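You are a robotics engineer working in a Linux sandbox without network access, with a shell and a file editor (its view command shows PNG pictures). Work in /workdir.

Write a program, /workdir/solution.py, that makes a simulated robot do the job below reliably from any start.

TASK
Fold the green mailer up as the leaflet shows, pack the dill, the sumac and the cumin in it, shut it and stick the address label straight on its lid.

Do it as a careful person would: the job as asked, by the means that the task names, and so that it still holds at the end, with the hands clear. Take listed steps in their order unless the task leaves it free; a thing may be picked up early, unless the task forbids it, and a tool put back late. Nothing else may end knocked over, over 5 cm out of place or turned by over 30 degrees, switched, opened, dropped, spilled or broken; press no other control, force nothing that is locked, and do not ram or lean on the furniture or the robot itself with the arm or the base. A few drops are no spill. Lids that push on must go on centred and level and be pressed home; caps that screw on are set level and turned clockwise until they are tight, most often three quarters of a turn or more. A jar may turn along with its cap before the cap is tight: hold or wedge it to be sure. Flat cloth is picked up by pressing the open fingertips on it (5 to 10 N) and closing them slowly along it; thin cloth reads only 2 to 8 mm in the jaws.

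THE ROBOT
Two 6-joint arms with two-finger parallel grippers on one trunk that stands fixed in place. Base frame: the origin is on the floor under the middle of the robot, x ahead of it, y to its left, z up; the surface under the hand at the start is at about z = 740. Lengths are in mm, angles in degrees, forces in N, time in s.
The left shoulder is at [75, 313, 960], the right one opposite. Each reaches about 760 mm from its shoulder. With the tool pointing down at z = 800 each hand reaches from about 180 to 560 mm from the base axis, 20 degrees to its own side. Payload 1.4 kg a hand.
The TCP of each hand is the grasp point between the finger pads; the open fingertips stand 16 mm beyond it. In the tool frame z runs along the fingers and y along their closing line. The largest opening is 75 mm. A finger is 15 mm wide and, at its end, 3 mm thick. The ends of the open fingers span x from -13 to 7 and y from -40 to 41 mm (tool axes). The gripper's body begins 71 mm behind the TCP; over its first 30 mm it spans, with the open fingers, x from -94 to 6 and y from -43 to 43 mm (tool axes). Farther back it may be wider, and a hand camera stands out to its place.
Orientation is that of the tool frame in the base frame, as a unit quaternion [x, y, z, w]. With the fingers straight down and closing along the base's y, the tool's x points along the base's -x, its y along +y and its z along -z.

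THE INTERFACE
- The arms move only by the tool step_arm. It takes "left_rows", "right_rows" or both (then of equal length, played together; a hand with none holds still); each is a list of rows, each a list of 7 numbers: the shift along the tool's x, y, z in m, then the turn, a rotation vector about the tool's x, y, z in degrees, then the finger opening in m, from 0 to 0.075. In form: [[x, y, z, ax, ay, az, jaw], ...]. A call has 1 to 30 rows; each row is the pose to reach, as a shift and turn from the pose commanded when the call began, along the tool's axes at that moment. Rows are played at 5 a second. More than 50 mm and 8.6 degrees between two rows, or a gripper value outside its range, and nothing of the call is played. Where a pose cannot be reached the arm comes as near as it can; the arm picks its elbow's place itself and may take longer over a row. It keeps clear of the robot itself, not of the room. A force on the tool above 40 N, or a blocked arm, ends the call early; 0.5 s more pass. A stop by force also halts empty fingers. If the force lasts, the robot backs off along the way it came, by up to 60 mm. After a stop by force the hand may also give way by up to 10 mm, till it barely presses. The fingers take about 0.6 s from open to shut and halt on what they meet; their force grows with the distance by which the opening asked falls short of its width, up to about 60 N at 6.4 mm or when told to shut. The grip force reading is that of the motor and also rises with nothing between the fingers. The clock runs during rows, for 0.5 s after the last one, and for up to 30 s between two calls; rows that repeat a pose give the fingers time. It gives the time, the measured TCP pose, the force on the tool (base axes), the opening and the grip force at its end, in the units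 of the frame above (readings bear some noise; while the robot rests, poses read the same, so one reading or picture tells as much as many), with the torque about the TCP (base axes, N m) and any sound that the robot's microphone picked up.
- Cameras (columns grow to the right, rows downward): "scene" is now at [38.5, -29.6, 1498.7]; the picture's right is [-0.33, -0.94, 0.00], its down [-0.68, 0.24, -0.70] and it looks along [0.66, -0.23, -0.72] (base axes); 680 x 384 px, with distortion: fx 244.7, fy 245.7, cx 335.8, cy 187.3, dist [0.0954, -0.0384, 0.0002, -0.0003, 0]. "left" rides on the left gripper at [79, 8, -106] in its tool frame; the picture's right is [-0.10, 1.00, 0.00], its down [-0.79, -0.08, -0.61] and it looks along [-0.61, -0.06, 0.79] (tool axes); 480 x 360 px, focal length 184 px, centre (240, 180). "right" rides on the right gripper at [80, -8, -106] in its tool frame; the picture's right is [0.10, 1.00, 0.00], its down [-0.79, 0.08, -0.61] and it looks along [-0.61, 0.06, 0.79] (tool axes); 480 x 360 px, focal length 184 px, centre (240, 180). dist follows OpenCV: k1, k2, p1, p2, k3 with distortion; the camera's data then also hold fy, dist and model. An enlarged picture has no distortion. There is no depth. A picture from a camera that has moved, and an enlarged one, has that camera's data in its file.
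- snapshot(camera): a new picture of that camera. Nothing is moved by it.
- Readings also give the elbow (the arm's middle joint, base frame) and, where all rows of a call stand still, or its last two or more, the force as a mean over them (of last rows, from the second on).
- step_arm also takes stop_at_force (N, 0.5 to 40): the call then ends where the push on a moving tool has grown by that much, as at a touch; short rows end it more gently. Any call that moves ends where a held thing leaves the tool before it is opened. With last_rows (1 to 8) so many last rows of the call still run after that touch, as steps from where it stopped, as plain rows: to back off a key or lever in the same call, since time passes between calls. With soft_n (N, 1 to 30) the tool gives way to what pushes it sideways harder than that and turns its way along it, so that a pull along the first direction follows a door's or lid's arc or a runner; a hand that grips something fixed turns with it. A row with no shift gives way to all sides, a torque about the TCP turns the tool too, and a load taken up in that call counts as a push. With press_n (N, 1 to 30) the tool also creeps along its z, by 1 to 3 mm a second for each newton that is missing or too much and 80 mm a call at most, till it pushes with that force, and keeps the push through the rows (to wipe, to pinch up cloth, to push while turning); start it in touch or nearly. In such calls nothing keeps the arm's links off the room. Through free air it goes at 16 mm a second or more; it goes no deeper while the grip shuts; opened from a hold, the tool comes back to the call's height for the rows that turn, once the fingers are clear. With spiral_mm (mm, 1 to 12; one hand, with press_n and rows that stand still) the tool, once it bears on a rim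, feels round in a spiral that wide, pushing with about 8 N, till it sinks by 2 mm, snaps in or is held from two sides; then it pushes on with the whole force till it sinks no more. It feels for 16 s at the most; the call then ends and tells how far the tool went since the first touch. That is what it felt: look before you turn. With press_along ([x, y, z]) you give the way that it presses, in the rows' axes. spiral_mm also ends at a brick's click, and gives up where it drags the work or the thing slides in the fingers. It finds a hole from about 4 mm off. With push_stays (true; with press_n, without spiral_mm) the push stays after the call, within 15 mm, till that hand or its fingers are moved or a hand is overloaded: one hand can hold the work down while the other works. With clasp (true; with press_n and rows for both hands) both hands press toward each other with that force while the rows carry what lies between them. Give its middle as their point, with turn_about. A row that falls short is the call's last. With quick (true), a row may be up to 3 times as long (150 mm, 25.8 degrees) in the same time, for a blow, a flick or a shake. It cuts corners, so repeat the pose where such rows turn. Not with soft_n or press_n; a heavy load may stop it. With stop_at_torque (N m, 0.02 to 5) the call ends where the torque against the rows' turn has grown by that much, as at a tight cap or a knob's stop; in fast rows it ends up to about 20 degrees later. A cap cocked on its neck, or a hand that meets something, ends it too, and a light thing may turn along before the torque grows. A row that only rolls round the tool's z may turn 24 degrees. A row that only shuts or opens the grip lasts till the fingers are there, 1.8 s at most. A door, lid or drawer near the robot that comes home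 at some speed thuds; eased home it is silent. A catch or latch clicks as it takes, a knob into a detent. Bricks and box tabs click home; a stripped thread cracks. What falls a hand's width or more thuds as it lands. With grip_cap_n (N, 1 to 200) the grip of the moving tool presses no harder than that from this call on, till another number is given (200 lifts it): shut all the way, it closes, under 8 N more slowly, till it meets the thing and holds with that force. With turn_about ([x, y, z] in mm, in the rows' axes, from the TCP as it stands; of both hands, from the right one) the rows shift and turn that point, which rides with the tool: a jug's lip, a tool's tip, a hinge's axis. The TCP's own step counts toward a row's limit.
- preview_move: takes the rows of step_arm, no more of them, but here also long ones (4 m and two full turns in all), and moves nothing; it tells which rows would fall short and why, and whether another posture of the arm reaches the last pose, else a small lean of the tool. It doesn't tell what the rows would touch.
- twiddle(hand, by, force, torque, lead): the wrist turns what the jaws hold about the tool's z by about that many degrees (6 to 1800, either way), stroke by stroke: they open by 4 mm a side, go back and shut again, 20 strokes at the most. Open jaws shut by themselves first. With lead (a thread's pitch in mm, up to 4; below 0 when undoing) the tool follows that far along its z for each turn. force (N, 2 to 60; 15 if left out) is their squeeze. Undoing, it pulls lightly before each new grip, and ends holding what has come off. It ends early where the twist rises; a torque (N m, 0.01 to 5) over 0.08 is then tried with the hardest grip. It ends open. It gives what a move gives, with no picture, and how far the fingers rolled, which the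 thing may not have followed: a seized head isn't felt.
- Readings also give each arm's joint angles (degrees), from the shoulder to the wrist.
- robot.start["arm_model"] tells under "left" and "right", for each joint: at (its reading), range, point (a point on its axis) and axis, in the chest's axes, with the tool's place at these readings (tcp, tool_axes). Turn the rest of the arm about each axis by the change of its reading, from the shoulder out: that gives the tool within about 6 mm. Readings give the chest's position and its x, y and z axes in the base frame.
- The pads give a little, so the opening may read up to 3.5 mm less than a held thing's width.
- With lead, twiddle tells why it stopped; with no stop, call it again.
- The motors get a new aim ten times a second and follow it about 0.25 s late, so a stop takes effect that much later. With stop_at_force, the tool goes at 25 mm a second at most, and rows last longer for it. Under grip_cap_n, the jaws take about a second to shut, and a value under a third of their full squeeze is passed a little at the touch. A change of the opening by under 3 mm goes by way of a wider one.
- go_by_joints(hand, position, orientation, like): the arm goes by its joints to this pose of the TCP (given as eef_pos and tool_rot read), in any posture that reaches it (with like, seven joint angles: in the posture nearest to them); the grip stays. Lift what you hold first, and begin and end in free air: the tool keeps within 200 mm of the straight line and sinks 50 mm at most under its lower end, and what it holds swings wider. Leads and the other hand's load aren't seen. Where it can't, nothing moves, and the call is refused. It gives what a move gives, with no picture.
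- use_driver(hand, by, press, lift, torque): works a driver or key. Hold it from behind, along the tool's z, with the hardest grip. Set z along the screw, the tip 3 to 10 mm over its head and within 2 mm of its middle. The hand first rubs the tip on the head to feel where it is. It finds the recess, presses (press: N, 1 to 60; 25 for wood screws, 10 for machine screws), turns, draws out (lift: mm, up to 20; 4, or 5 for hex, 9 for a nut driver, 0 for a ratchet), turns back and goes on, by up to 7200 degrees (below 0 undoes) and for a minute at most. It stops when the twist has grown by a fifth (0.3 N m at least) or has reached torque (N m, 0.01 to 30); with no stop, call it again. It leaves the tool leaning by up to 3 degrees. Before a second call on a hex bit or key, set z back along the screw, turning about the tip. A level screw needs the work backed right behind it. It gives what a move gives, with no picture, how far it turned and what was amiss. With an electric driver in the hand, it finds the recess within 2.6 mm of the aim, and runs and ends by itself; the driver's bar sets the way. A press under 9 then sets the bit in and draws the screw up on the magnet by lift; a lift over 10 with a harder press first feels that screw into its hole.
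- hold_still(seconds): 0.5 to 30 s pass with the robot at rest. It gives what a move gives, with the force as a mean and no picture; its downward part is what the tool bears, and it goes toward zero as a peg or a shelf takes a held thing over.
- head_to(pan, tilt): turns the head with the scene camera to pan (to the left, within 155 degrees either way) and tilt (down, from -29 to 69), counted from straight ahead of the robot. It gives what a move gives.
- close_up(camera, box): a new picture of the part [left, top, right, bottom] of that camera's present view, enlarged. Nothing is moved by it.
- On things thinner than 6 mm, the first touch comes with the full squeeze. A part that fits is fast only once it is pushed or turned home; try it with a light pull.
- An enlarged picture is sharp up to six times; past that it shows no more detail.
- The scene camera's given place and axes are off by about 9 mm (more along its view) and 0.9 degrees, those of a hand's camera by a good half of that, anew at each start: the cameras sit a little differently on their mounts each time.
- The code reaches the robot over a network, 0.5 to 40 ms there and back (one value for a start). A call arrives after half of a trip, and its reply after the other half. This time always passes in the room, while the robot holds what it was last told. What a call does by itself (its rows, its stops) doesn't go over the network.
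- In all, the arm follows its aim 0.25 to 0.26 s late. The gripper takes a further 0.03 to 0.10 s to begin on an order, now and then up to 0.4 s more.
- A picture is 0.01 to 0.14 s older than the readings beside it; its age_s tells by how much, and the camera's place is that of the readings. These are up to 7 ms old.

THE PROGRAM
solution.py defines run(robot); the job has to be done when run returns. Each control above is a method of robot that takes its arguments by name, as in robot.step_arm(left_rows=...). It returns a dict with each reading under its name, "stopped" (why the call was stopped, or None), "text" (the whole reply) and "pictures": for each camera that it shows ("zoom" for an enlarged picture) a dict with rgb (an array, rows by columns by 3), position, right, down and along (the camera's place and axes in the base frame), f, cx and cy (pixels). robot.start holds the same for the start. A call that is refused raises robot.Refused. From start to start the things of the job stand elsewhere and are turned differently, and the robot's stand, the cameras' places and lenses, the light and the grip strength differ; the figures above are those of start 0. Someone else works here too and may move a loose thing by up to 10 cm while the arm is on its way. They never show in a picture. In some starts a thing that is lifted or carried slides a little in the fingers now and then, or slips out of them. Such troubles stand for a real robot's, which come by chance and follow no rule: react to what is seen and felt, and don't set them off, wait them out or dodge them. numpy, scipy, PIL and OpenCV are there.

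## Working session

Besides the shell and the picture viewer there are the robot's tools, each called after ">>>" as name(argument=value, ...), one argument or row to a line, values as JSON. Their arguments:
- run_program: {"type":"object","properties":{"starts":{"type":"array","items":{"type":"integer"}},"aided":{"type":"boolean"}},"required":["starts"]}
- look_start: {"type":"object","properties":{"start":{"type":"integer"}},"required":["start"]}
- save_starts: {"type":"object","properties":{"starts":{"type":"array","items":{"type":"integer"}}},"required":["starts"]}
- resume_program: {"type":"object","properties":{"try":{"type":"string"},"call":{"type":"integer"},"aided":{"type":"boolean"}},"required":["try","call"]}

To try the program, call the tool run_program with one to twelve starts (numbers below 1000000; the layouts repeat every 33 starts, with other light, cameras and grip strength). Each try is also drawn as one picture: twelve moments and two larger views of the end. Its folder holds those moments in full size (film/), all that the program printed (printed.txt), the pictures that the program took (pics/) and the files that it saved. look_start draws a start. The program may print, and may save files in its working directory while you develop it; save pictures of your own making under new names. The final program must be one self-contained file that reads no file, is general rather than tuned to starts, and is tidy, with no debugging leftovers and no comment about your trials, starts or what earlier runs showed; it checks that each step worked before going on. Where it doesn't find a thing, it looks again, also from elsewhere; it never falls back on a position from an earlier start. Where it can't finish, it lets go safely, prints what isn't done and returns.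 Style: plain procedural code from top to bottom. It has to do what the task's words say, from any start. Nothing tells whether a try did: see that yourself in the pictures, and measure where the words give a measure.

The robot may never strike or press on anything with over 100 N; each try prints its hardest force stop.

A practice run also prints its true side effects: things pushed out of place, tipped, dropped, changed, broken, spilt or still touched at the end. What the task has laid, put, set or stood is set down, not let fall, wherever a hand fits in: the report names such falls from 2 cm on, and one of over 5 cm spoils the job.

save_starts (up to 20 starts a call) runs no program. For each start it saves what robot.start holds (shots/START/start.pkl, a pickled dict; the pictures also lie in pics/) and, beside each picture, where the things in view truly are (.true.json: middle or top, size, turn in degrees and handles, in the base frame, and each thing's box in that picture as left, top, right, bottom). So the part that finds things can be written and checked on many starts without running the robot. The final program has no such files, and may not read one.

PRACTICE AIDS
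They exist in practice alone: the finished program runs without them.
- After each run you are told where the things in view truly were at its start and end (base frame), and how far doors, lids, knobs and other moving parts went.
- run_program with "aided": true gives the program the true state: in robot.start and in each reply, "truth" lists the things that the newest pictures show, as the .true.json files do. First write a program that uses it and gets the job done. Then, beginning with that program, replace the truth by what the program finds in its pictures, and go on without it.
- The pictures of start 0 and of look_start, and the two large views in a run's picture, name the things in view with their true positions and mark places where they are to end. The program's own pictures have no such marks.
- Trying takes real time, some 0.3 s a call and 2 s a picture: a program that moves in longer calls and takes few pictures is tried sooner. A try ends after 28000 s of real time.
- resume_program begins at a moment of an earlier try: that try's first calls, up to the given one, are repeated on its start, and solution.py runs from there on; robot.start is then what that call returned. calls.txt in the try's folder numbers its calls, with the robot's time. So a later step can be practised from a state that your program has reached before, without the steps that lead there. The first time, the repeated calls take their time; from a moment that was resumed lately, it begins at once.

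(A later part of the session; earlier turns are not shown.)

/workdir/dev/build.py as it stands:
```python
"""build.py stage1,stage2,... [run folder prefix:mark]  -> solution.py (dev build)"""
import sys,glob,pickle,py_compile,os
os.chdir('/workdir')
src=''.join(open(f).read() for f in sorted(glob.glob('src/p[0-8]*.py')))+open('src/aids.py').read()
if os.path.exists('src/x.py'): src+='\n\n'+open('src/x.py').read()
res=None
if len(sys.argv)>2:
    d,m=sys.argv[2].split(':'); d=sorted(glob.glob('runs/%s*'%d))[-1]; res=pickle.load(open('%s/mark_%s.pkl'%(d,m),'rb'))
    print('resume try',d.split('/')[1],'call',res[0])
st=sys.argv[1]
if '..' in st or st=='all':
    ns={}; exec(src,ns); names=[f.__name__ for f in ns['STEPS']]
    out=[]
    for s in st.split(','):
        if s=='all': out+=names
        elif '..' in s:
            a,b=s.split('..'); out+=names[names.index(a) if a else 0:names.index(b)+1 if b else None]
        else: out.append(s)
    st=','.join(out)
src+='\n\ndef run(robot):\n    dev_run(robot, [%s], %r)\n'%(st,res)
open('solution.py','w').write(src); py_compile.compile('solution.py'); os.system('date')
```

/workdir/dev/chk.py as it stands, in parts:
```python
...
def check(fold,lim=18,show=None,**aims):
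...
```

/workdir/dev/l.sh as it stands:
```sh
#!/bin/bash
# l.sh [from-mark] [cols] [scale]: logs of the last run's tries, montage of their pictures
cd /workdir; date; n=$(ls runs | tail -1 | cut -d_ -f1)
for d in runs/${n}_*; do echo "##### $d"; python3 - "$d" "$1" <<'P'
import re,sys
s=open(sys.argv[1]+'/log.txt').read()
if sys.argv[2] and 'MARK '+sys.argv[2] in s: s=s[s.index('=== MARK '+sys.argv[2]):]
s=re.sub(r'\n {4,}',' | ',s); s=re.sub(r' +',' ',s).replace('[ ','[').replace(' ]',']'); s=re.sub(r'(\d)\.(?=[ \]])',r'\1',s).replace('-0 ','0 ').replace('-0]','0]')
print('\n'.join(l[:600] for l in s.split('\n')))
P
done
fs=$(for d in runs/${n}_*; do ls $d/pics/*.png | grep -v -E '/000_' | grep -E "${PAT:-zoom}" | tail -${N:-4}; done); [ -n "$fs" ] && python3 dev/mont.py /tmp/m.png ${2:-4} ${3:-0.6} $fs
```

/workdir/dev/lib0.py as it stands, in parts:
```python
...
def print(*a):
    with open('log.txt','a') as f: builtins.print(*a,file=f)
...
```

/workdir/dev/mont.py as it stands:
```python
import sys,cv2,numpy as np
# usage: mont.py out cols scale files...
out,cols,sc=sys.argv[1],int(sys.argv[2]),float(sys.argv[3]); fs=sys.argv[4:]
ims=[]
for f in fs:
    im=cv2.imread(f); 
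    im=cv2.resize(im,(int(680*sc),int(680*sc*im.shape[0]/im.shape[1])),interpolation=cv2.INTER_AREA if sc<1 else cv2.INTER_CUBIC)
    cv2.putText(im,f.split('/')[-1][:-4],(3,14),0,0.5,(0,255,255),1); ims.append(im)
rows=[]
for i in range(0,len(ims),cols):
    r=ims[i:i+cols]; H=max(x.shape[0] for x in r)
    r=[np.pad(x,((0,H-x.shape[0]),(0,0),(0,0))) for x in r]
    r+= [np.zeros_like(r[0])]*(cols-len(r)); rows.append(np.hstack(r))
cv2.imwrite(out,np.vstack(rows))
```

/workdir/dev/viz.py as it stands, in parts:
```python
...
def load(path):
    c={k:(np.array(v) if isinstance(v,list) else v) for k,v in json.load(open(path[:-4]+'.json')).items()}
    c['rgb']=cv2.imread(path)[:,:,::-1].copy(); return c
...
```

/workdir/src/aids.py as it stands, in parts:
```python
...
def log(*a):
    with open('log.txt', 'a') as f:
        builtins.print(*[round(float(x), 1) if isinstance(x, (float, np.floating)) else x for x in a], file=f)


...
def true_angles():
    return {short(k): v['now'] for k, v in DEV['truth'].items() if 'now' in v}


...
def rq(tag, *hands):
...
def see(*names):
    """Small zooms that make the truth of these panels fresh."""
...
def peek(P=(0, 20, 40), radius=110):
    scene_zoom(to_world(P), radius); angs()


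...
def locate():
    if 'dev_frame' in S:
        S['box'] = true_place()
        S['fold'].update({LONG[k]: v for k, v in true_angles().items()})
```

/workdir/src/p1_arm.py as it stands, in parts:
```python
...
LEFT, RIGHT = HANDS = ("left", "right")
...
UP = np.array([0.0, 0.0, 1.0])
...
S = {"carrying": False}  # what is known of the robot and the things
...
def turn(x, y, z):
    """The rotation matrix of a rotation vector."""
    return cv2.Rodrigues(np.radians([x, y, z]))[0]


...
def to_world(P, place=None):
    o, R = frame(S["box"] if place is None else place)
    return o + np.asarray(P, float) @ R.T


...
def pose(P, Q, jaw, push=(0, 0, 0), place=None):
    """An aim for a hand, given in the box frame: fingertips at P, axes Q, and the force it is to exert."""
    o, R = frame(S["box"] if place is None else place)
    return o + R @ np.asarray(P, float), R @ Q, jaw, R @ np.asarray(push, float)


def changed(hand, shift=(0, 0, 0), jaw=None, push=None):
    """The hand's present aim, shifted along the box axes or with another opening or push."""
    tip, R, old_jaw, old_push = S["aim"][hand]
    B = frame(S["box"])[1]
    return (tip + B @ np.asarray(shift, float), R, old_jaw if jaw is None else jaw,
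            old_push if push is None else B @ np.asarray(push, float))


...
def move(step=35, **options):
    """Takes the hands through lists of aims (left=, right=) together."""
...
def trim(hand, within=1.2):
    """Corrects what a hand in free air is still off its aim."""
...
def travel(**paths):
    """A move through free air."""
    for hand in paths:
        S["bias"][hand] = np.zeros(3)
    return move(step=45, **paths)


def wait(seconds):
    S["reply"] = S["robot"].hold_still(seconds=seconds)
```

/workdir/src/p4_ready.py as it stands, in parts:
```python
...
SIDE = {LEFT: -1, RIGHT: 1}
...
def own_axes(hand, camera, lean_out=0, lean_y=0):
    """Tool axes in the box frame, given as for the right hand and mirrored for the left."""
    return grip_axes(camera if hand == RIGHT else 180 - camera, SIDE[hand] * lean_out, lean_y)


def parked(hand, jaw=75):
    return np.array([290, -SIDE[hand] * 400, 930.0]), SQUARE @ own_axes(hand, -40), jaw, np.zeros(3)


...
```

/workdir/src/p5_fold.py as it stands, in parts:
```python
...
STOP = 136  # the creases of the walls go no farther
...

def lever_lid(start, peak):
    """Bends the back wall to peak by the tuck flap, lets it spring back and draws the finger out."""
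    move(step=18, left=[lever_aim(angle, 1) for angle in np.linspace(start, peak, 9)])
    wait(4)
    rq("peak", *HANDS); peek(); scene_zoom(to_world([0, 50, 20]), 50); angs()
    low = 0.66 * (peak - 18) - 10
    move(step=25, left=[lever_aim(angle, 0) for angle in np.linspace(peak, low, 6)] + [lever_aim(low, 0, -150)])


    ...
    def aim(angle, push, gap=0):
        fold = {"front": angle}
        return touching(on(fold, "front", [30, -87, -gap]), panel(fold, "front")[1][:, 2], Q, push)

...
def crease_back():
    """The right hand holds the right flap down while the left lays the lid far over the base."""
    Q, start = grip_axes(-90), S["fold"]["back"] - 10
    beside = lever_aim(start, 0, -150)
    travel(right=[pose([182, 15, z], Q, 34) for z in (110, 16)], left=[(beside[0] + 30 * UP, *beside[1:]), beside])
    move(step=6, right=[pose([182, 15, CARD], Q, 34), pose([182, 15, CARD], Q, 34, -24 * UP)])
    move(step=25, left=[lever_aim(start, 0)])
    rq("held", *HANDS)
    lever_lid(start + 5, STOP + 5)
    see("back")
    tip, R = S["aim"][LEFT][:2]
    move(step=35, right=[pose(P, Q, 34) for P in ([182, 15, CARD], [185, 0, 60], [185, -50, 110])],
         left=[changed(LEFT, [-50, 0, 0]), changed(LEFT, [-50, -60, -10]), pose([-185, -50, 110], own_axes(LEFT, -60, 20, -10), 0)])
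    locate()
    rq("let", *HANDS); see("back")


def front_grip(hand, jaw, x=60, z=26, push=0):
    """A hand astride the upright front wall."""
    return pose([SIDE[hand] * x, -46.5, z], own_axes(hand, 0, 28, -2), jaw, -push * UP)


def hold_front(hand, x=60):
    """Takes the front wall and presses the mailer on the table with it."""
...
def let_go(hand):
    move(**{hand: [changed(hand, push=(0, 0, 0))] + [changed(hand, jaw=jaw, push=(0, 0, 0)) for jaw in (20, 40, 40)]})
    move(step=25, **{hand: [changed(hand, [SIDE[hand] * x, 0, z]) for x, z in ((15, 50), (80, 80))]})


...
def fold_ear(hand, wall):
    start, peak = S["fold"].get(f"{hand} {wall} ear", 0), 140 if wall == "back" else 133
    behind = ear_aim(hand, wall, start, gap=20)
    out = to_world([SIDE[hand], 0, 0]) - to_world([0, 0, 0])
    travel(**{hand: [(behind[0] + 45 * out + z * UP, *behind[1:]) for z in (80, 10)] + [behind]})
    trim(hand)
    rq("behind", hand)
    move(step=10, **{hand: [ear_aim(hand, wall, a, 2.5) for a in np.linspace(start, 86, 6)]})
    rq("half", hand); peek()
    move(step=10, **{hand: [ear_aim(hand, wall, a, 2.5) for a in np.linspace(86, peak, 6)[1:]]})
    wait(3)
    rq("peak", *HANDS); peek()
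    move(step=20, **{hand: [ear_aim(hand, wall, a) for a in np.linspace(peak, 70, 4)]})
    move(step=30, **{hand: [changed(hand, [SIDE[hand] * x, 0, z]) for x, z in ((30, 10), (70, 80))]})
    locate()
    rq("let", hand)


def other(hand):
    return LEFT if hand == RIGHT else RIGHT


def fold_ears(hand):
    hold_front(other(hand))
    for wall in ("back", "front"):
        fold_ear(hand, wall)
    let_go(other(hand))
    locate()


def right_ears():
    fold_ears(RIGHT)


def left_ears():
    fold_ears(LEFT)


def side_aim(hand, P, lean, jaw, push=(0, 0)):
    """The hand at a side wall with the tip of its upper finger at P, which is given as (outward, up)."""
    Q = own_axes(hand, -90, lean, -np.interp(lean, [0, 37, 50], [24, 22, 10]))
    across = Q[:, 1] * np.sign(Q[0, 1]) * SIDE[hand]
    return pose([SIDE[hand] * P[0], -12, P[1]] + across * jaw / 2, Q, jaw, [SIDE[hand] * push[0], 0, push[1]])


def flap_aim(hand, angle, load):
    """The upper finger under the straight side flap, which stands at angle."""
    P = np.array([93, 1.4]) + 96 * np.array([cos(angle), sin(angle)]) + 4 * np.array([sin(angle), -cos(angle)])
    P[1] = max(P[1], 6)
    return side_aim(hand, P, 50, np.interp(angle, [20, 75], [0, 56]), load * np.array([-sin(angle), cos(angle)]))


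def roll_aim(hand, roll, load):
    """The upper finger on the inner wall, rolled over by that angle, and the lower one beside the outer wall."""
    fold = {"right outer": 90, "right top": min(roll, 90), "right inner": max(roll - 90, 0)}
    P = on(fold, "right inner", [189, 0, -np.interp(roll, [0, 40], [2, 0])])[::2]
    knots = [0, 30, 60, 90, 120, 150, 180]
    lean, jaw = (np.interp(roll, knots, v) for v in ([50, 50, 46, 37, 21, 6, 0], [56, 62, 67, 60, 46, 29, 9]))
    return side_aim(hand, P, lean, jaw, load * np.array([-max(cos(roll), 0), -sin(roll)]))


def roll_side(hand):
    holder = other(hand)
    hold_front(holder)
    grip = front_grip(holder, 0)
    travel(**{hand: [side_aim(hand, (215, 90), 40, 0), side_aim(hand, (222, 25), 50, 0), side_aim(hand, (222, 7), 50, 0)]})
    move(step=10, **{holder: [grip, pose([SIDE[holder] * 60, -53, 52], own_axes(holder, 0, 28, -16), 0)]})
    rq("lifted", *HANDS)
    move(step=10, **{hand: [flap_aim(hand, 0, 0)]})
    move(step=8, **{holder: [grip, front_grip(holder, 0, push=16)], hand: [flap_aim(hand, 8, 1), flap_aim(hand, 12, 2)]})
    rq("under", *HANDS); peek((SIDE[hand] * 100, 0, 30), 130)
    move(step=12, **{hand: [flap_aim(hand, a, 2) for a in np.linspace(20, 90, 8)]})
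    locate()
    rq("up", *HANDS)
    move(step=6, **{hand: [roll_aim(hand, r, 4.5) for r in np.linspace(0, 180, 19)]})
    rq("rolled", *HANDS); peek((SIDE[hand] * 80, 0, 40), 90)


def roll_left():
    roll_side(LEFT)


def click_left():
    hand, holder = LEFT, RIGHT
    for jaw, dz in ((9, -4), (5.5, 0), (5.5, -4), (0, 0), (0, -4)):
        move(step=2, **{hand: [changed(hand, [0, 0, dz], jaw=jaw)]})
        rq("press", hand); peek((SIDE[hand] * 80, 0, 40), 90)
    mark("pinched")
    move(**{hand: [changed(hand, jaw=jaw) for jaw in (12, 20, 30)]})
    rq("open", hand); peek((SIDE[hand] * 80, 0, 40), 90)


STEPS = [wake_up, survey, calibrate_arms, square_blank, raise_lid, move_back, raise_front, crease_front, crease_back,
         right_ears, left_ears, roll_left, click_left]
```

View /tmp/m.png

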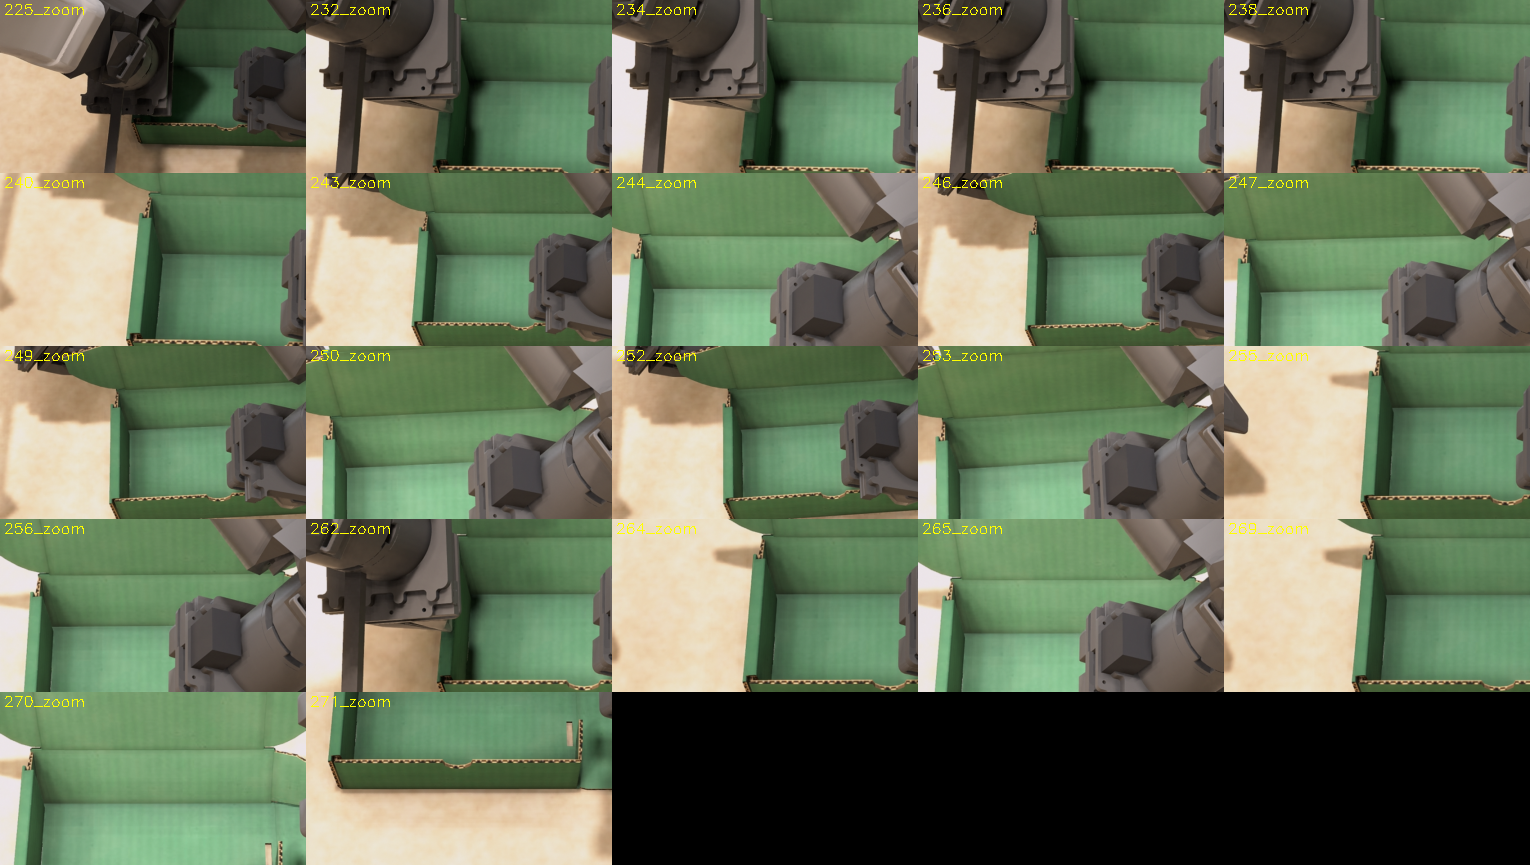

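```bash
cd /workdir && python3 - <<'E'
s=open('src/p5_fold.py').read()
a=s.index('def fold_ears(hand):'); b=s.index('def side_aim(')
s=s[:a]+'''def fold_ears(hand):
    hold_front(other(hand))
    for wall in ("back", "front"):
        fold_ear(hand, wall)


def left_ears():
    fold_ears(LEFT)
    let_go(RIGHT)
    locate()


def right_ears():
    fold_ears(RIGHT)


def end_grip(hand, jaw, y=7, z=7, lean=0, push=0):
    """A hand astride the mailer's end."""
    return pose([SIDE[hand] * 89.5, y, z], own_axes(hand, -90, lean, -33), jaw, -push * UP)


def hold_ears():
    """Takes both ears of the right end in one pinch and draws them down, which stands both walls upright."""
    hand = RIGHT
    travel(right=[end_grip(hand, 40, -25, 100), end_grip(hand, 40, 8, 55)])
    move(step=15, right=[end_grip(hand, 40, 20, 26)])
    trim(hand)
    move(right=[end_grip(hand, jaw, 20, 26) for jaw in (20, 8, 0, 0, 0)], grip_cap_n=10)
    rq("one", hand); see("back")
    move(step=4, right=[end_grip(hand, 0, 12, 14), end_grip(hand, 0, 10, 10)])
    rq("drawn", hand); see("back")
    move(right=[end_grip(hand, 25, 10, 10), end_grip(hand, 25, 8, 16)])
    trim(hand)
    see("back")
    move(right=[end_grip(hand, jaw, 8, 16) for jaw in (8, 0, 0, 0)])
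    rq("both", hand); see("back")
    move(step=3, right=[end_grip(hand, 0, 5, 7), end_grip(hand, 0, 5, 6)])
    rq("drawn", hand); see("back")
    move(right=[end_grip(hand, 0, 5, 6, push=6)] * 2, grip_cap_n=200)
    let_go(LEFT)
    locate()
    rq("held", hand); see("back", "front")


'''+s[b:]
a=s.index('def roll_side(hand):')
s=s[:a]+'''def roll_side(hand):
    holder = other(hand)
    grip = S["aim"][holder]
    pressed = (grip[0], turn(*to_world([0, -4 * SIDE[holder], 0]) - to_world([0, 0, 0])) @ grip[1], 0, -10 * UP)
    travel(**{hand: [side_aim(hand, (215, 90), 40, 0), side_aim(hand, (222, 25), 50, 0), side_aim(hand, (222, 7), 50, 0)]})
    move(step=10, **{holder: [changed(holder, [0, 0, 22], push=(0, 0, 0))]})
    rq("lifted", *HANDS)
    move(step=10, **{hand: [flap_aim(hand, 0, 0)]})
    move(step=8, **{holder: [grip, pressed], hand: [flap_aim(hand, 8, 1), flap_aim(hand, 12, 2)]})
    rq("under", *HANDS); peek((SIDE[hand] * 100, 0, 30), 130)
    move(step=12, **{hand: [flap_aim(hand, a, 2) for a in np.linspace(20, 90, 8)]})
    locate()
    rq("up", *HANDS); see("back", "front")
    move(step=6, **{hand: [roll_aim(hand, r, 4.5) for r in np.linspace(0, 180, 19)]})
    rq("rolled", *HANDS); peek((SIDE[hand] * 80, 0, 40), 90)


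def roll_left():
    roll_side(LEFT)


def click_left():
    hand, holder = LEFT, RIGHT
    for jaw, dz in ((9, -4), (9, -4)):
        move(step=2, **{hand: [changed(hand, [0, 0, dz], jaw=jaw)]})
        rq("press", hand); peek((SIDE[hand] * 80, 0, 40), 90)
    move(**{hand: [changed(hand, jaw=jaw) for jaw in (12, 20, 30)]})
    rq("open", hand); peek((SIDE[hand] * 80, 0, 40), 90); see("back", "front")


STEPS = [wake_up, survey, calibrate_arms, square_blank, raise_lid, move_back, raise_front, crease_front, crease_back,
         left_ears, right_ears, hold_ears, roll_left, click_left]
'''
s=s.replace('0), 140 if wall == "back" else 133','0), 148 if wall == "back" else 138')
s=s.replace('''def lever_lid(start, peak):''','''def lever_lid(start, peak, seconds=4):''').replace('''    wait(4)
    rq("peak", *HANDS); peek(); scene''','''    wait(seconds)
    rq("peak", *HANDS); peek(); scene''').replace('lever_lid(start + 5, STOP + 5)','lever_lid(start + 5, STOP + 5, 25)')
open('src/p5_fold.py','w').write(s)
E
rm src/x.py
cat > /tmp/c3.py <<'E'
exec(open('/workdir/dev/chk.py').read())
S['box']=np.array([390,25,-90.])
f={'back':70,'lid':8,'front':88,'right back ear':85,'right front ear':85}
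ims=[]
for bw,a in ((70,end_grip(RIGHT,40,-25,100)),(70,end_grip(RIGHT,40,8,55)),(70,end_grip(RIGHT,40,20,26)),(90,end_grip(RIGHT,4,10,10)),(90,end_grip(RIGHT,4,5,6))): print(check(dict(f,back=bw),lim=10,right=a,left=front_grip(LEFT,3)))
E
python3 /tmp/c3.py; python3 dev/build.py crease_back..click_left 034_start27:crease_front
```

```text
Ltipm-fw -1, Lfinm-fw -1, Lfinm-lfe 9
Ltipm-fw -1, Lfinm-fw -1, Lfinm-lfe 9
Ltipm-fw -1, Lfinm-fw -1, Lfinm-lfe 9
Rbody-lid -8, Rfinm-rwg -6, Rbody-tuck -3, Rfinm-rfe -3, Rtipm-rbe -3, Rtipm-rfe -2, Ltipm-fw -1, Lfinm-fw -1, Rfinm-rbe 2, Rtipm-base 4, Rtipm-row 4, Rtipm-table 7, Lfinm-lfe 9, rwrist-tuck 13, ryawm-tuck 10, lwrist-tuck 20
Rfinm-rfe -3, Rtipm-rbe -3, Rtipm-rfe -3, Rbody-lid -2, Rbody-rwg -2, Ltipm-fw -1, Lfinm-fw -1, Rtipm-base 0, Rtipm-row 0, Rfinm-rbe 1, Rbody-tuck 3, Rtipm-table 3, Lfinm-lfe 9, rwrist-tuck 17, ryawm-tuck 12, lwrist-tuck 20
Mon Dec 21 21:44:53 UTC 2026
resume try 034_start27 call 99
```

```bash
cd /workdir && sed -i 's/end_grip(hand, 0, 5, 7), end_grip(hand, 0, 5, 6)\]/end_grip(hand, 0, 5, 8), end_grip(hand, 0, 5, 7)]/; s/end_grip(hand, 0, 5, 6, push=6)/end_grip(hand, 0, 5, 7, push=6)/' src/p5_fold.py && python3 dev/build.py crease_back..click_left 034_start27:crease_front
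```

```text
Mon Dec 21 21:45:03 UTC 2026
resume try 034_start27 call 99
```

>>> resume_program(
  try="034_start27",
  call=99,
  aided=true,
)

```text
start 27: the program ran to its end; ended at 352 s after 95 calls; force stops 0; side effects: parcel right front ear is still touched; parcel right back ear is still touched; picture: runs/043_start27/film.png
truly, at the start (base frame, mm): green mailer middle [412.0, 40.0, 741.0], turned -95.0 degrees; dill middle [583.0, 469.0, 759.0], turned 109.0 degrees; green mailer inside top [416.0, 40.0, 743.0], turned -95.0 degrees; sumac middle [503.0, 441.0, 759.0], turned 109.0 degrees; cumin middle [422.0, 414.0, 759.0], turned 109.0 degrees; address label middle [474.0, -328.0, 815.0], turned -94.0 degrees; label feeder middle [521.0, -331.0, 777.0], turned -94.0 degrees; green mailer right inner wall middle [397.0, -138.0, 741.0], turned to 0.0 degrees (shut 90.0, open 0.0); green mailer right wall top middle [399.0, -109.0, 741.0], turned to -0.0 degrees (shut 90.0, open 0.0); white parcel board middle [503.0, 441.0, 744.0], turned 109.0 degrees; green mailer right outer wall middle [402.0, -79.0, 741.0], turned to -0.0 degrees (shut 90.0, open 0.0); green mailer right front ear middle [332.0, -63.0, 741.0], turned to -0.0 degrees (shut 90.0, open 0.0); green mailer right back ear middle [474.0, -75.0, 741.0], turned to 0.0 degrees (shut 90.0, open 0.0)
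truly, at the end (base frame, mm): green mailer middle [388.0, 37.0, 741.0], turned -87.0 degrees; green mailer inside top [392.0, 37.0, 743.0], turned -87.0 degrees; cumin middle [422.0, 414.0, 759.0], turned 109.0 degrees; green mailer left front ear middle [355.0, 125.0, 767.0], turned to 89.3 degrees (shut 90.0, open 0.0); green mailer left outer wall middle [383.0, 130.0, 768.0], turned to 89.5 degrees (shut 90.0, open 0.0); green mailer left inner wall middle [383.0, 123.0, 770.0], turned to 98.2 degrees (shut 90.0, open 0.0); green mailer right front ear middle [364.0, -54.0, 767.0], turned to 91.7 degrees (shut 90.0, open 0.0); green mailer left wall top middle [383.0, 127.0, 795.0], turned to 80.9 degrees (shut 90.0, open 0.0); green mailer right back ear middle [422.0, -51.0, 769.0], turned to 91.2 degrees (shut 90.0, open 0.0); green mailer right outer wall middle [394.0, -83.0, 742.0], turned to 0.7 degrees (shut 90.0, open 0.0); green mailer left back ear middle [412.0, 128.0, 769.0], turned to 89.3 degrees (shut 90.0, open 0.0); green mailer right wall top middle [396.0, -113.0, 742.0], turned to -0.5 degrees (shut 90.0, open 0.0); green mailer right inner wall middle [397.0, -142.0, 743.0], turned to 0.5 degrees (shut 90.0, open 0.0); green mailer front wall middle [340.0, 34.0, 768.0], turned to 87.0 degrees (shut 90.0, open 0.0); green mailer right lid wing middle [452.0, -61.0, 839.0], turned to 0.0 degrees (shut 90.0, open 0.0); green mailer back wall middle [437.0, 39.0, 768.0], turned to 83.1 degrees (shut 90.0, open 0.0)
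truly, parts that move: green mailer right inner wall turns from 90 (shut) to 0 (open) degrees: 0 at the start, 0 to 0.6 on the way, 0.5 at the end; green mailer right wall top turns from 90 (shut) to 0 (open) degrees: -0 at the start, -0.5 to 0.5 on the way, -0.5 at the end; green mailer right outer wall turns from 90 (shut) to 0 (open) degrees: -0 at the start, -0.1 to 0.7 on the way, 0.7 at the end; green mailer right front ear turns from 90 (shut) to 0 (open) degrees: -0 at the start, -4.3 to 154 on the way, 91.7 at the end; green mailer right back ear turns from 90 (shut) to 0 (open) degrees: 0 at the start, -3.6 to 138.9 on the way, 91.2 at the end; green mailer front wall turns from 90 (shut) to 0 (open) degrees: 60.8 at the start, 60.8 to 136.6 on the way, 87 at the end; green mailer left lid wing turns from 90 (shut) to 0 (open) degrees: 0.1 at the start, 0.1 to 0.1 on the way, 0.1 at the end; green mailer left inner wall turns from 90 (shut) to 0 (open) degrees: -0 at the start, -0 to 102 on the way, 98.2 at the end
```

```bash
cd /workdir && N=20 dev/l.sh "" 5 0.45
```

```text
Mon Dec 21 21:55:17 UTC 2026
##### runs/043_start27
#102 t179 held L[-51 192 51] e[1 -1 -1] F[1 8 -2] R[182 16 1] e[0 1 -2] F[-1 3 23] op34.0 g0 | bw=37 fw=80 box[370 28 -88]
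#104 t210 peak L[-51 -74 95] e[1 1 0] F[-1 0 1] R[182 16 1] e[0 1 -2] F[0 2 24] op34.0 g0 | rbe=-4 lid=11 | rbe=-1 bw=80 lid=1
#109 t218 let L[-182 -50 111] e[3 0 1] F[0 3 0] R[187 -54 109] e[2 -4 -1] F[-3 3 -1] op34.0 g0
=== MARK crease_back 110 t218
#113 t226 hold R[60 -47 24] e[-1 2 -2] F[3 -3 15] op2.3 g58 | bw=78 fw=88 box[374 27 -89]
#114 t228 behind L[-117 77 10] e[0 0 0] F[-1 0 2]
#115 t232 half L[-95 22 24] e[3 -1 1] F[0 2 -2] | lbe=88
#118 t239 peak L[-69 29 20] e[-1 -1 -1] F[-2 -2 2] R[60 -47 24] e[-1 3 -2] F[2 -2 15] op2.3 g58 | lbe=143 bw=74
#121 t244 let L[-175 28 104] e[-1 4 2] F[1 0 -2] | lbe=82
#124 t249 behind L[-118 -73 13] e[-1 0 -1] F[1 1 -2]
#125 t252 half L[-104 -26 11] e[-5 -6 -5] F[-1 -3 1] | lfe=70 box[380 25 -92] off[2 5 -3] | off[2 5 -3]
#128 t257 peak L[-76 -25 13] e[-2 -2 -3] F[-2 1 1] R[59 -46 24] e[-2 4 -2] F[1 0 13] op2.3 g58 | lfe=150 off[2 4 -2] | off[2 4 -2]
#131 t260 let L[-179 -33 95] e[-2 1 -1] F[1 -1 -2] | lfe=86
=== MARK left_ears 133 t264
#136 t269 hold L[-60 -48 25] e[0 3 -1] F[-1 0 17] op2.4 g58 | box[385 27 -89]
#140 t276 behind R[118 77 9] e[0 0 0] F[0 0 -2]
#141 t280 half R[97 20 27] e[-2 -4 3] F[1 4 -3] | rbe=87
#144 t286 peak L[-59 -48 25] e[0 4 -1] F[-1 -2 14] op2.4 g58 R[71 28 23] e[3 -4 1] F[2 -3 2] | rbe=137
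#147 t291 let R[176 22 105] e[2 -3 2] F[-2 2 -2] | rbe=77
#151 t297 behind R[118 -74 13] e[1 -1 0] F[1 1 1]
#152 t300 half R[106 -25 12] e[7 -6 -4] F[3 -3 2] | rfe=66 box[390 29 -87] off[-2 4 2] | off[-2 4 2]
#155 t305 peak L[-59 -48 25] e[1 4 -1] F[-1 -1 12] op2.4 g58 R[76 -26 13] e[3 -3 -3] F[2 -1 1] | rfe=153 off[-2 4 2] | off[-2 4 2]
#158 t308 let R[180 -32 94] e[3 0 -2] F[0 0 -2] | rfe=87
=== MARK right_ears 158 t308
#161 t317 one R[90 24 26] e[1 4 0] F[-1 -1 2] op2.9 g14 | rbe=90
#163 t319 drawn R[89 17 17] e[0 7 7] F[3 -6 18] r[2 0 -1] op2.8 g12 | bw=87 | rfe=85 rbe=77 bw=80
#168 t324 both R[90 6 15] e[1 -2 -1] F[0 1 0] op3.0 g14 | rfe=89 rbe=89
#170 t326 drawn R[88 7 11] e[-2 2 4] F[0 -3 11] op2.9 g12 | rfe=95 rbe=96 bw=83
#174 t332 held R[87 5 10] e[-2 1 3] F[4 -7 18] op2.5 g58 | lid=-1
=== MARK hold_ears 176 t332
#178 t337 lifted L[-223 -14 7] e[-1 -2 0] F[1 0 2] R[93 0 28] e[3 -4 -1] F[-1 0 -3] op2.4 g58 | rfe=92 rbe=92 box[384 25 -87] off[4 -7 0] z14 tilt2
#180 t340 under L[-193 -9 14] e[-5 3 -3] F[-4 3 -2] R[89 8 9] e[-1 4 2] F[8 -1 16] op3.0 g58 | liw=9 lwt=9 low=4 box[395 27 -87] off[1 4 0] | off[0 4 0]
#182 t343 up L[-111 -14 78] e[1 0 1] F[-2 3 -3] op55.7 g0 R[88 4 9] e[-4 4 2] F[7 -2 15] op2.6 g58 | liw=6 lwt=7 lfe=89 low=85 lbe=88 box[395 31 -87]
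#185 t349 rolled L[-90 -8 20] e[-1 4 2] F[-2 -1 3] op9.4 g3 R[88 4 9] e[-5 4 2] F[7 -4 17] op2.6 g58 | liw=102 lwt=78 low=90
=== MARK roll_left 186 t349
 #187 TEXT heard: click
#187 t350 press L[-90 -9 16] e[-1 3 2] F[0 0 4] op9.5 g3 | liw=100 lwt=81
#189 t351 press L[-90 -8 11] e[-1 4 1] F[0 -1 6] op9.5 g3
#191 t352 open L[-90 -8 11] e[-1 4 1] F[0 0 2] op29.5 g0 | liw=98
=== MARK click_left 194 t352
```

View /tmp/m.png

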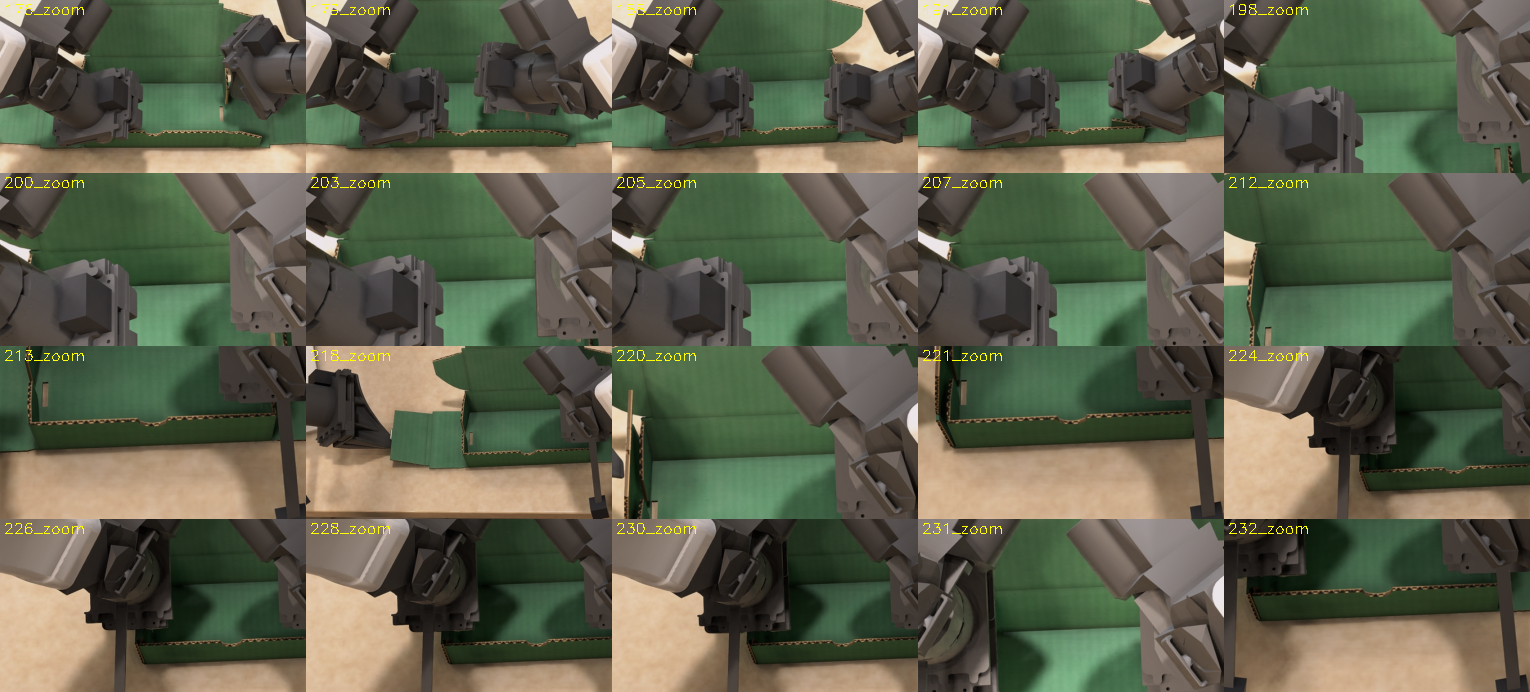

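```bash
cd /workdir && python3 - <<'E'
s=open('src/p5_fold.py').read()
a=s.index('def roll_side(hand):')
s=s[:a]+'''def raised(aim, height):
    return (aim[0] + height * UP, *aim[1:])


def roll_side(hand):
    holder, height = other(hand), 60
    tip, R = S["aim"][holder][:2]
    grip = (tip, R, 0, np.zeros(3))
    tilt = turn(*to_world([0, -3 * SIDE[holder], 0]) - to_world([0, 0, 0]))
    move(step=20, **{holder: [grip, raised(grip, height + 3)]})
    travel(**{hand: [raised(side_aim(hand, P, lean, 0), height) for P, lean in (((215, 60), 40), ((228, 15), 50), ((228, -14), 50))]})
    rq("lifted", *HANDS)
    move(step=15, **{hand: [raised(flap_aim(hand, 0, 0), height - 20)]})
    move(step=10, **{holder: [(tip + height * UP, tilt @ R, 0, np.zeros(3))], hand: [raised(flap_aim(hand, 12, 2), height)]})
    rq("under", *HANDS); peek((SIDE[hand] * 100, 0, 60), 130)
    steps = list(zip(np.linspace(20, 90, 8), height * np.array([1, 1, 0.8, 0.6, 0.4, 0.2, 0.05, 0])))
    move(step=12, **{hand: [raised(flap_aim(hand, a, 2), z) for a, z in steps],
                     holder: [(tip + z * UP, tilt @ R, 0, -6 * UP * (z == 0)) for a, z in steps]})
    locate()
    rq("up", *HANDS); see("back", "front")
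    move(step=6, **{hand: [roll_aim(hand, r, 4.5) for r in np.linspace(0, 180, 19)]})
    rq("rolled", *HANDS); peek((SIDE[hand] * 80, 0, 40), 90)
    for _ in range(2):
        move(step=2, **{hand: [changed(hand, [0, 0, -4])]})
        rq("press", hand); peek((SIDE[hand] * 80, 0, 40), 90)
    move(**{hand: [changed(hand, jaw=jaw, push=(0, 0, 0)) for jaw in (12, 20, 30)]})
    rq("open", hand); peek((SIDE[hand] * 80, 0, 40), 90); see("back", "front")


def roll_left():
    roll_side(LEFT)


def leave_end(hand):
    """Opens the fingers and lifts them off the mailer's end."""
    move(**{hand: [changed(hand, jaw=jaw, push=(0, 0, 0)) for jaw in (10, 20, 30, 30)]})
    move(step=25, **{hand: [changed(hand, d) for d in ([0, -22, 55], [SIDE[hand] * 40, -35, 85])]})


def change_hands():
    locate()
    move(step=8, left=[end_grip(LEFT, 30, -4, 14)])
    trim(LEFT)
    move(left=[end_grip(LEFT, jaw, -4, 14) for jaw in (20, 10, 0, 0)])
    leave_end(RIGHT)
    locate()
    rq("changed", *HANDS); see("back", "front")


def roll_right():
    roll_side(RIGHT)


def free_box():
    leave_end(RIGHT)
    leave_end(LEFT)
    travel(left=[parked(LEFT)], right=[parked(RIGHT)])
    locate()
    peek(); see("back", "front", "left inner", "right inner"); log(true_angles())


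STEPS = [wake_up, survey, calibrate_arms, square_blank, raise_lid, move_back, raise_front, crease_front, crease_back,
         left_ears, right_ears, hold_ears, roll_left, change_hands, roll_right, free_box]
'''
s=s.replace('lever_lid(start + 5, STOP + 5, 25)','lever_lid(start + 5, STOP + 5, 8)')
s=s.replace('148 if wall == "back" else 138','158 if wall == "back" else 138')
s=s.replace('grip_cap_n=10)','grip_cap_n=5)')
open('src/p5_fold.py','w').write(s)
E
python3 dev/build.py change_hands..free_box 043_start27:click_left
```

```text
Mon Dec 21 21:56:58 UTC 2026
resume try 043_start27 call 194
```

>>> resume_program(
  try="043_start27",
  call=194,
  aided=true,
)

```text
start 27: the program ran to its end; ended at 390 s after 36 calls; force stops 0; side effects: none; picture: runs/044_start27/film.png
truly, at the start (base frame, mm): green mailer middle [412.0, 40.0, 741.0], turned -95.0 degrees; dill middle [583.0, 469.0, 759.0], turned 109.0 degrees; green mailer inside top [416.0, 40.0, 743.0], turned -95.0 degrees; sumac middle [503.0, 441.0, 759.0], turned 109.0 degrees; cumin middle [422.0, 414.0, 759.0], turned 109.0 degrees; address label middle [474.0, -328.0, 815.0], turned -94.0 degrees; label feeder middle [521.0, -331.0, 777.0], turned -94.0 degrees; green mailer right inner wall middle [397.0, -138.0, 741.0], turned to 0.0 degrees (shut 90.0, open 0.0); green mailer right wall top middle [399.0, -109.0, 741.0], turned to -0.0 degrees (shut 90.0, open 0.0); white parcel board middle [503.0, 441.0, 744.0], turned 109.0 degrees; green mailer right outer wall middle [402.0, -79.0, 741.0], turned to -0.0 degrees (shut 90.0, open 0.0); green mailer right front ear middle [332.0, -63.0, 741.0], turned to -0.0 degrees (shut 90.0, open 0.0); green mailer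 right back ear middle [474.0, -75.0, 741.0], turned to 0.0 degrees (shut 90.0, open 0.0)
truly, at the end (base frame, mm): green mailer middle [390.0, 35.0, 741.0], turned -87.0 degrees; dill middle [583.0, 469.0, 759.0], turned 109.0 degrees; green mailer inside top [394.0, 36.0, 743.0], turned -87.0 degrees; sumac middle [503.0, 441.0, 759.0], turned 109.0 degrees; cumin middle [422.0, 414.0, 759.0], turned 109.0 degrees; address label middle [474.0, -328.0, 815.0], turned -94.0 degrees; label feeder middle [521.0, -331.0, 777.0], turned -94.0 degrees; white parcel board middle [503.0, 441.0, 744.0], turned 109.0 degrees; green mailer left lid wing middle [441.0, 140.0, 839.0], turned to 0.1 degrees (shut 90.0, open 0.0); green mailer left wall top middle [384.0, 126.0, 795.0], turned to 82.5 degrees (shut 90.0, open 0.0); green mailer left front ear middle [356.0, 124.0, 767.0], turned to 89.3 degrees (shut 90.0, open 0.0); green mailer left outer wall middle [384.0, 129.0, 768.0], turned to 89.4 degrees (shut 90.0, open 0.0); green mailer left inner wall middle [384.0, 122.0, 770.0], turned to 96.7 degrees (shut 90.0, open 0.0); green mailer left back ear middle [414.0, 127.0, 768.0], turned to 89.3 degrees (shut 90.0, open 0.0); green mailer right wall top middle [395.0, -55.0, 795.0], turned to 81.8 degrees (shut 90.0, open 0.0); green mailer right lid wing middle [453.0, -62.0, 839.0], turned to 0.0 degrees (shut 90.0, open 0.0)
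truly, parts that move: green mailer right inner wall turns from 90 (shut) to 0 (open) degrees: 0 at the start, 0 to 101 on the way, 97.3 at the end; green mailer right wall top turns from 90 (shut) to 0 (open) degrees: -0 at the start, -0.4 to 82.4 on the way, 81.8 at the end; green mailer right outer wall turns from 90 (shut) to 0 (open) degrees: -0 at the start, -0.1 to 89.8 on the way, 89.5 at the end; green mailer right front ear turns from 90 (shut) to 0 (open) degrees: -0 at the start, -1.1 to 153 on the way, 89.3 at the end; green mailer right back ear turns from 90 (shut) to 0 (open) degrees: 0 at the start, -3.7 to 138.3 on the way, 89.3 at the end; green mailer left inner wall turns from 90 (shut) to 0 (open) degrees: -0 at the start, -0 to 101.7 on the way, 96.7 at the end; green mailer left wall top turns from 90 (shut) to 0 (open) degrees: 0.3 at the start, 0.2 to 83.1 on the way, 82.5 at the end; green mailer left front ear turns from 90 (shut) to 0 (open) degrees: -1.1 at the start, -1.1 to 149.9 on the way, 89.3 at the end
```

```bash
cd /workdir && N=20 dev/l.sh "" 5 0.45
```

```text
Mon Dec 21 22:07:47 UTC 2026
##### runs/044_start27
#200 t360 changed L[-90 -4 15] e[-1 1 1] F[0 0 1] op8.6 g51 R[135 -41 90] e[1 -5 -2] F[-2 2 -1] op29.9 g0 | rfe=86 rbe=77 liw=99 lwt=82 lfe=89 low=90 lbe=89 bw=84 fw=87 box[396 33 -87]
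=== MARK change_hands 202 t360
#204 t364 lifted L[-95 -10 75] e[-7 -5 -2] F[1 1 -3] op8.6 g51 R[228 -17 46] e[0 -5 0] F[0 0 2] | box[390 38 -87] off[-4 -6 0] z60 tilt2
#206 t367 under L[-93 -10 71] e[-4 -5 -3] F[-3 -3 1] op8.6 g51 R[188 -14 77] e[0 -2 -1] F[0 1 -3] | riw=7 rwt=8 row=14 off[-4 -6 0] z55 tilt3 | off[-4 -6 0] z55 tilt3
#208 t370 up L[-90 -5 13] e[2 0 -1] F[-1 -1 11] op8.7 g52 R[110 -14 77] e[-2 -1 1] F[2 -2 3] op56.0 g0 | row=87 rfe=89 rbe=89 box[397 30 -86]
#211 t376 rolled L[-91 -4 13] e[1 0 -1] F[-3 -1 10] op8.7 g51 R[89 -9 20] e[0 3 2] F[3 -2 5] op9.2 g5 | riw=101 rwt=79 row=90
 #213 TEXT heard: click
#213 t377 press R[89 -8 16] e[0 4 3] F[1 -1 7] op9.3 g6 | riw=99 rwt=82
#215 t378 press R[89 -8 12] e[0 4 2] F[0 0 8] op9.3 g6
#217 t379 open R[87 -7 10] e[-2 5 1] F[3 -3 1] op30.6 g0 | riw=97
=== MARK roll_right 220 t379 | liw=97
{'riw': 97.3, 'rwt': 81.8, 'row': 89.5, 'rfe': 89.3, 'rbe': 89.3, 'liw': 96.7, 'lwt': 82.5, 'lfe': 89.3, 'low': 89.4, 'lbe': 89.3, 'bw': 84.0, 'fw': 87.1, 'lwg': 0.1, 'lid': -0.9, 'rwg': 0.0, 'tuck': 0.7}
=== MARK free_box 230 t390
```

View /tmp/m.png

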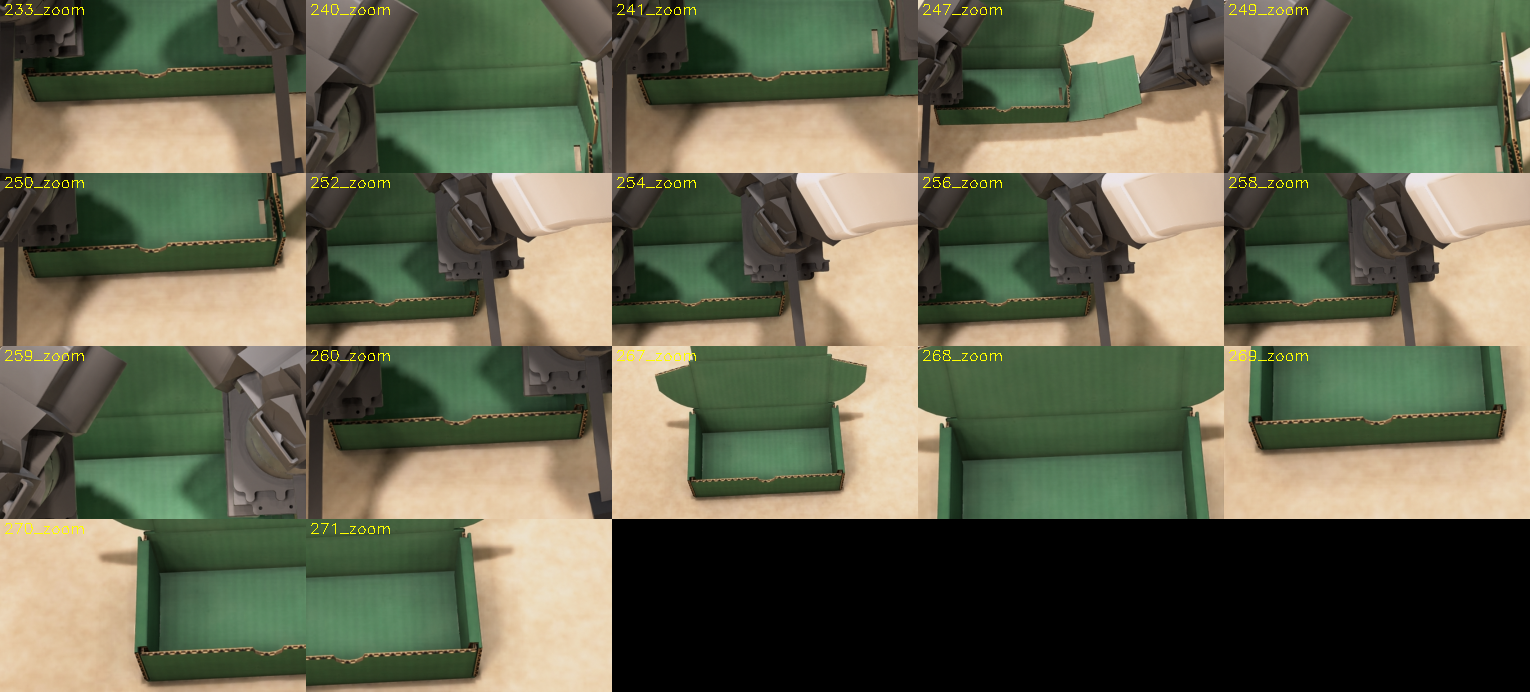

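```bash
cd /workdir && python3 dev/mont.py /tmp/m.png 3 0.75 runs/004_start1/pics/00[4567]_zoom.png runs/004_start1/pics/01[01]_zoom.png runs/005_start1/pics/005_zoom.png runs/005_start1/pics/01[047]_zoom.png runs/005_start1/pics/02[04]_zoom.png; python3 - <<'E'
import pickle,numpy as np
L=pickle.load(open('/workdir/dev/layouts.pkl','rb'))
for k in range(33):
    T=L[k]['T']; 
    g=lambda n:'%4.0f %4.0f'%tuple(T[n]['centre'][:2]) if n in T else '   -    -'
    y=lambda n:'%4.0f'%T[n]['yaw'] if n in T else '   -'
    print('%2d e%3.0f'%(k,L[k]['edge'][0]),'box',g('green mailer'),'| d',g('dill'),'s',g('sumac'),'c',g('cumin'),y('cumin'),'| L',g('address label'),y('address label'),'F',g('label feeder'))
E
```

```text
 0 e327 box  472   -2 | d  614  224 s  575  300 c  537  376   27 | L  453 -445  -58 F    -    -
 1 e260 box  415    1 | d  475  314 s  457  398 c  440  481   12 | L  471 -302 -126 F  510 -330
 2 e306 box  452   48 | d  434  388 s  461  469 c  488  550  -18 | L  457 -256  -95 F  505 -260
 3 e200 box  336   95 | d  396  424 s  478  401 c  560  378 -106 | L  379 -282  -56 F    -    -
 4 e254 box  406  -50 | d  711  281 s  626  283 c  541  285   89 | L  399 -415  -78 F    -    -
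 5 e322 box  457  -36 | d  524  291 s  598  334 c  671  376  -60 | L  562 -326 -113 F  606 -345
 6 e215 box  372   68 | d  363  353 s  444  378 c  525  403  -73 | L  371 -300 -117 F    -    -
 7 e268 box  402   -9 | d  488  413 s  431  349 c  375  286  138 | L  459 -262 -124 F  499 -289
 8 e274 box  390   27 | d  483  314 s  456  395 c  429  475   19 | L  384 -281 -103 F    -    -
 9 e352 box  484  -56 | d  530  229 s  579  298 c  627  368  -35 | L  537 -377  -69 F    -    -
10 e267 box  415  108 | d  508  541 s  525  457 c  542  374 -169 | L  494 -193  -95 F    -    -
11 e309 box  463 -112 | d  664  326 s  583  351 c  501  375   73 | L  450 -391  -74 F    -    -
12 e317 box  463  112 | d  460  458 s  530  408 c  599  359 -126 | L  460 -213  -82 F  507 -206
13 e361 box  477  -70 | d  552  459 s  623  413 c  694  366 -123 | L  605 -382  -55 F    -    -
14 e325 box  464  -53 | d  593  280 s  516  314 c  438  349   66 | L  540 -424 -111 F    -    -
15 e357 box  482   13 | d  698  320 s  613  318 c  528  317   91 | L  556 -420  -63 F    -    -
16 e265 box  419  -71 | d  511  259 s  439  304 c  367  349   58 | L  433 -364  -80 F    -    -
17 e274 box  392   -9 | d  614  417 s  563  350 c  512  282  143 | L  498 -358 -106 F    -    -
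18 e328 box  470  -54 | d  479  249 s  456  330 c  434  412   15 | L  458 -417  -54 F  497 -389
19 e215 box  365  -44 | d  336  478 s  382  406 c  429  335 -147 | L  399 -329 -109 F    -    -
20 e309 box  469   16 | d  785  365 s  705  337 c  625  309  109 | L  450 -345  -93 F    -    -
21 e216 box  365  -27 | d  560  285 s  477  305 c  394  325   77 | L  395 -344 -117 F    -    -
22 e224 box  349  -31 | d  517  376 s  464  310 c  411  244  141 | L  337 -440  -98 F    -    -
23 e303 box  456  -11 | d  450  377 s  535  377 c  620  377  -90 | L  484 -342 -112 F  529 -360
24 e206 box  351  -79 | d  586  331 s  501  335 c  416  339   87 | L  344 -428  -62 F    -    -
25 e306 box  454   94 | d  505  513 s  556  445 c  608  378 -143 | L  525 -287  -60 F    -    -
26 e328 box  467   72 | d  546  499 s  580  422 c  615  344 -156 | L  535 -222 -118 F  577 -245
27 e272 box  412   40 | d  583  469 s  503  441 c  422  414  109 | L  474 -328  -94 F  521 -331
28 e308 box  459    6 | d  435  444 s  461  363 c  486  282 -163 | L  432 -369 -103 F  478 -381
29 e351 box  489 -116 | d  466  304 s  532  251 c  599  198 -129 | L  617 -435  -53 F    -    -
30 e205 box  367    7 | d  466  280 s  481  364 c  496  447  -10 | L  342 -341  -59 F  383 -316
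31 e314 box  471   36 | d  409  362 s  492  342 c  574  322 -104 | L  486 -340 -119 F    -    -
32 e302 box  445   21 | d  554  424 s  479  385 c  403  346  117 | L  546 -288 -124 F  586 -315
```

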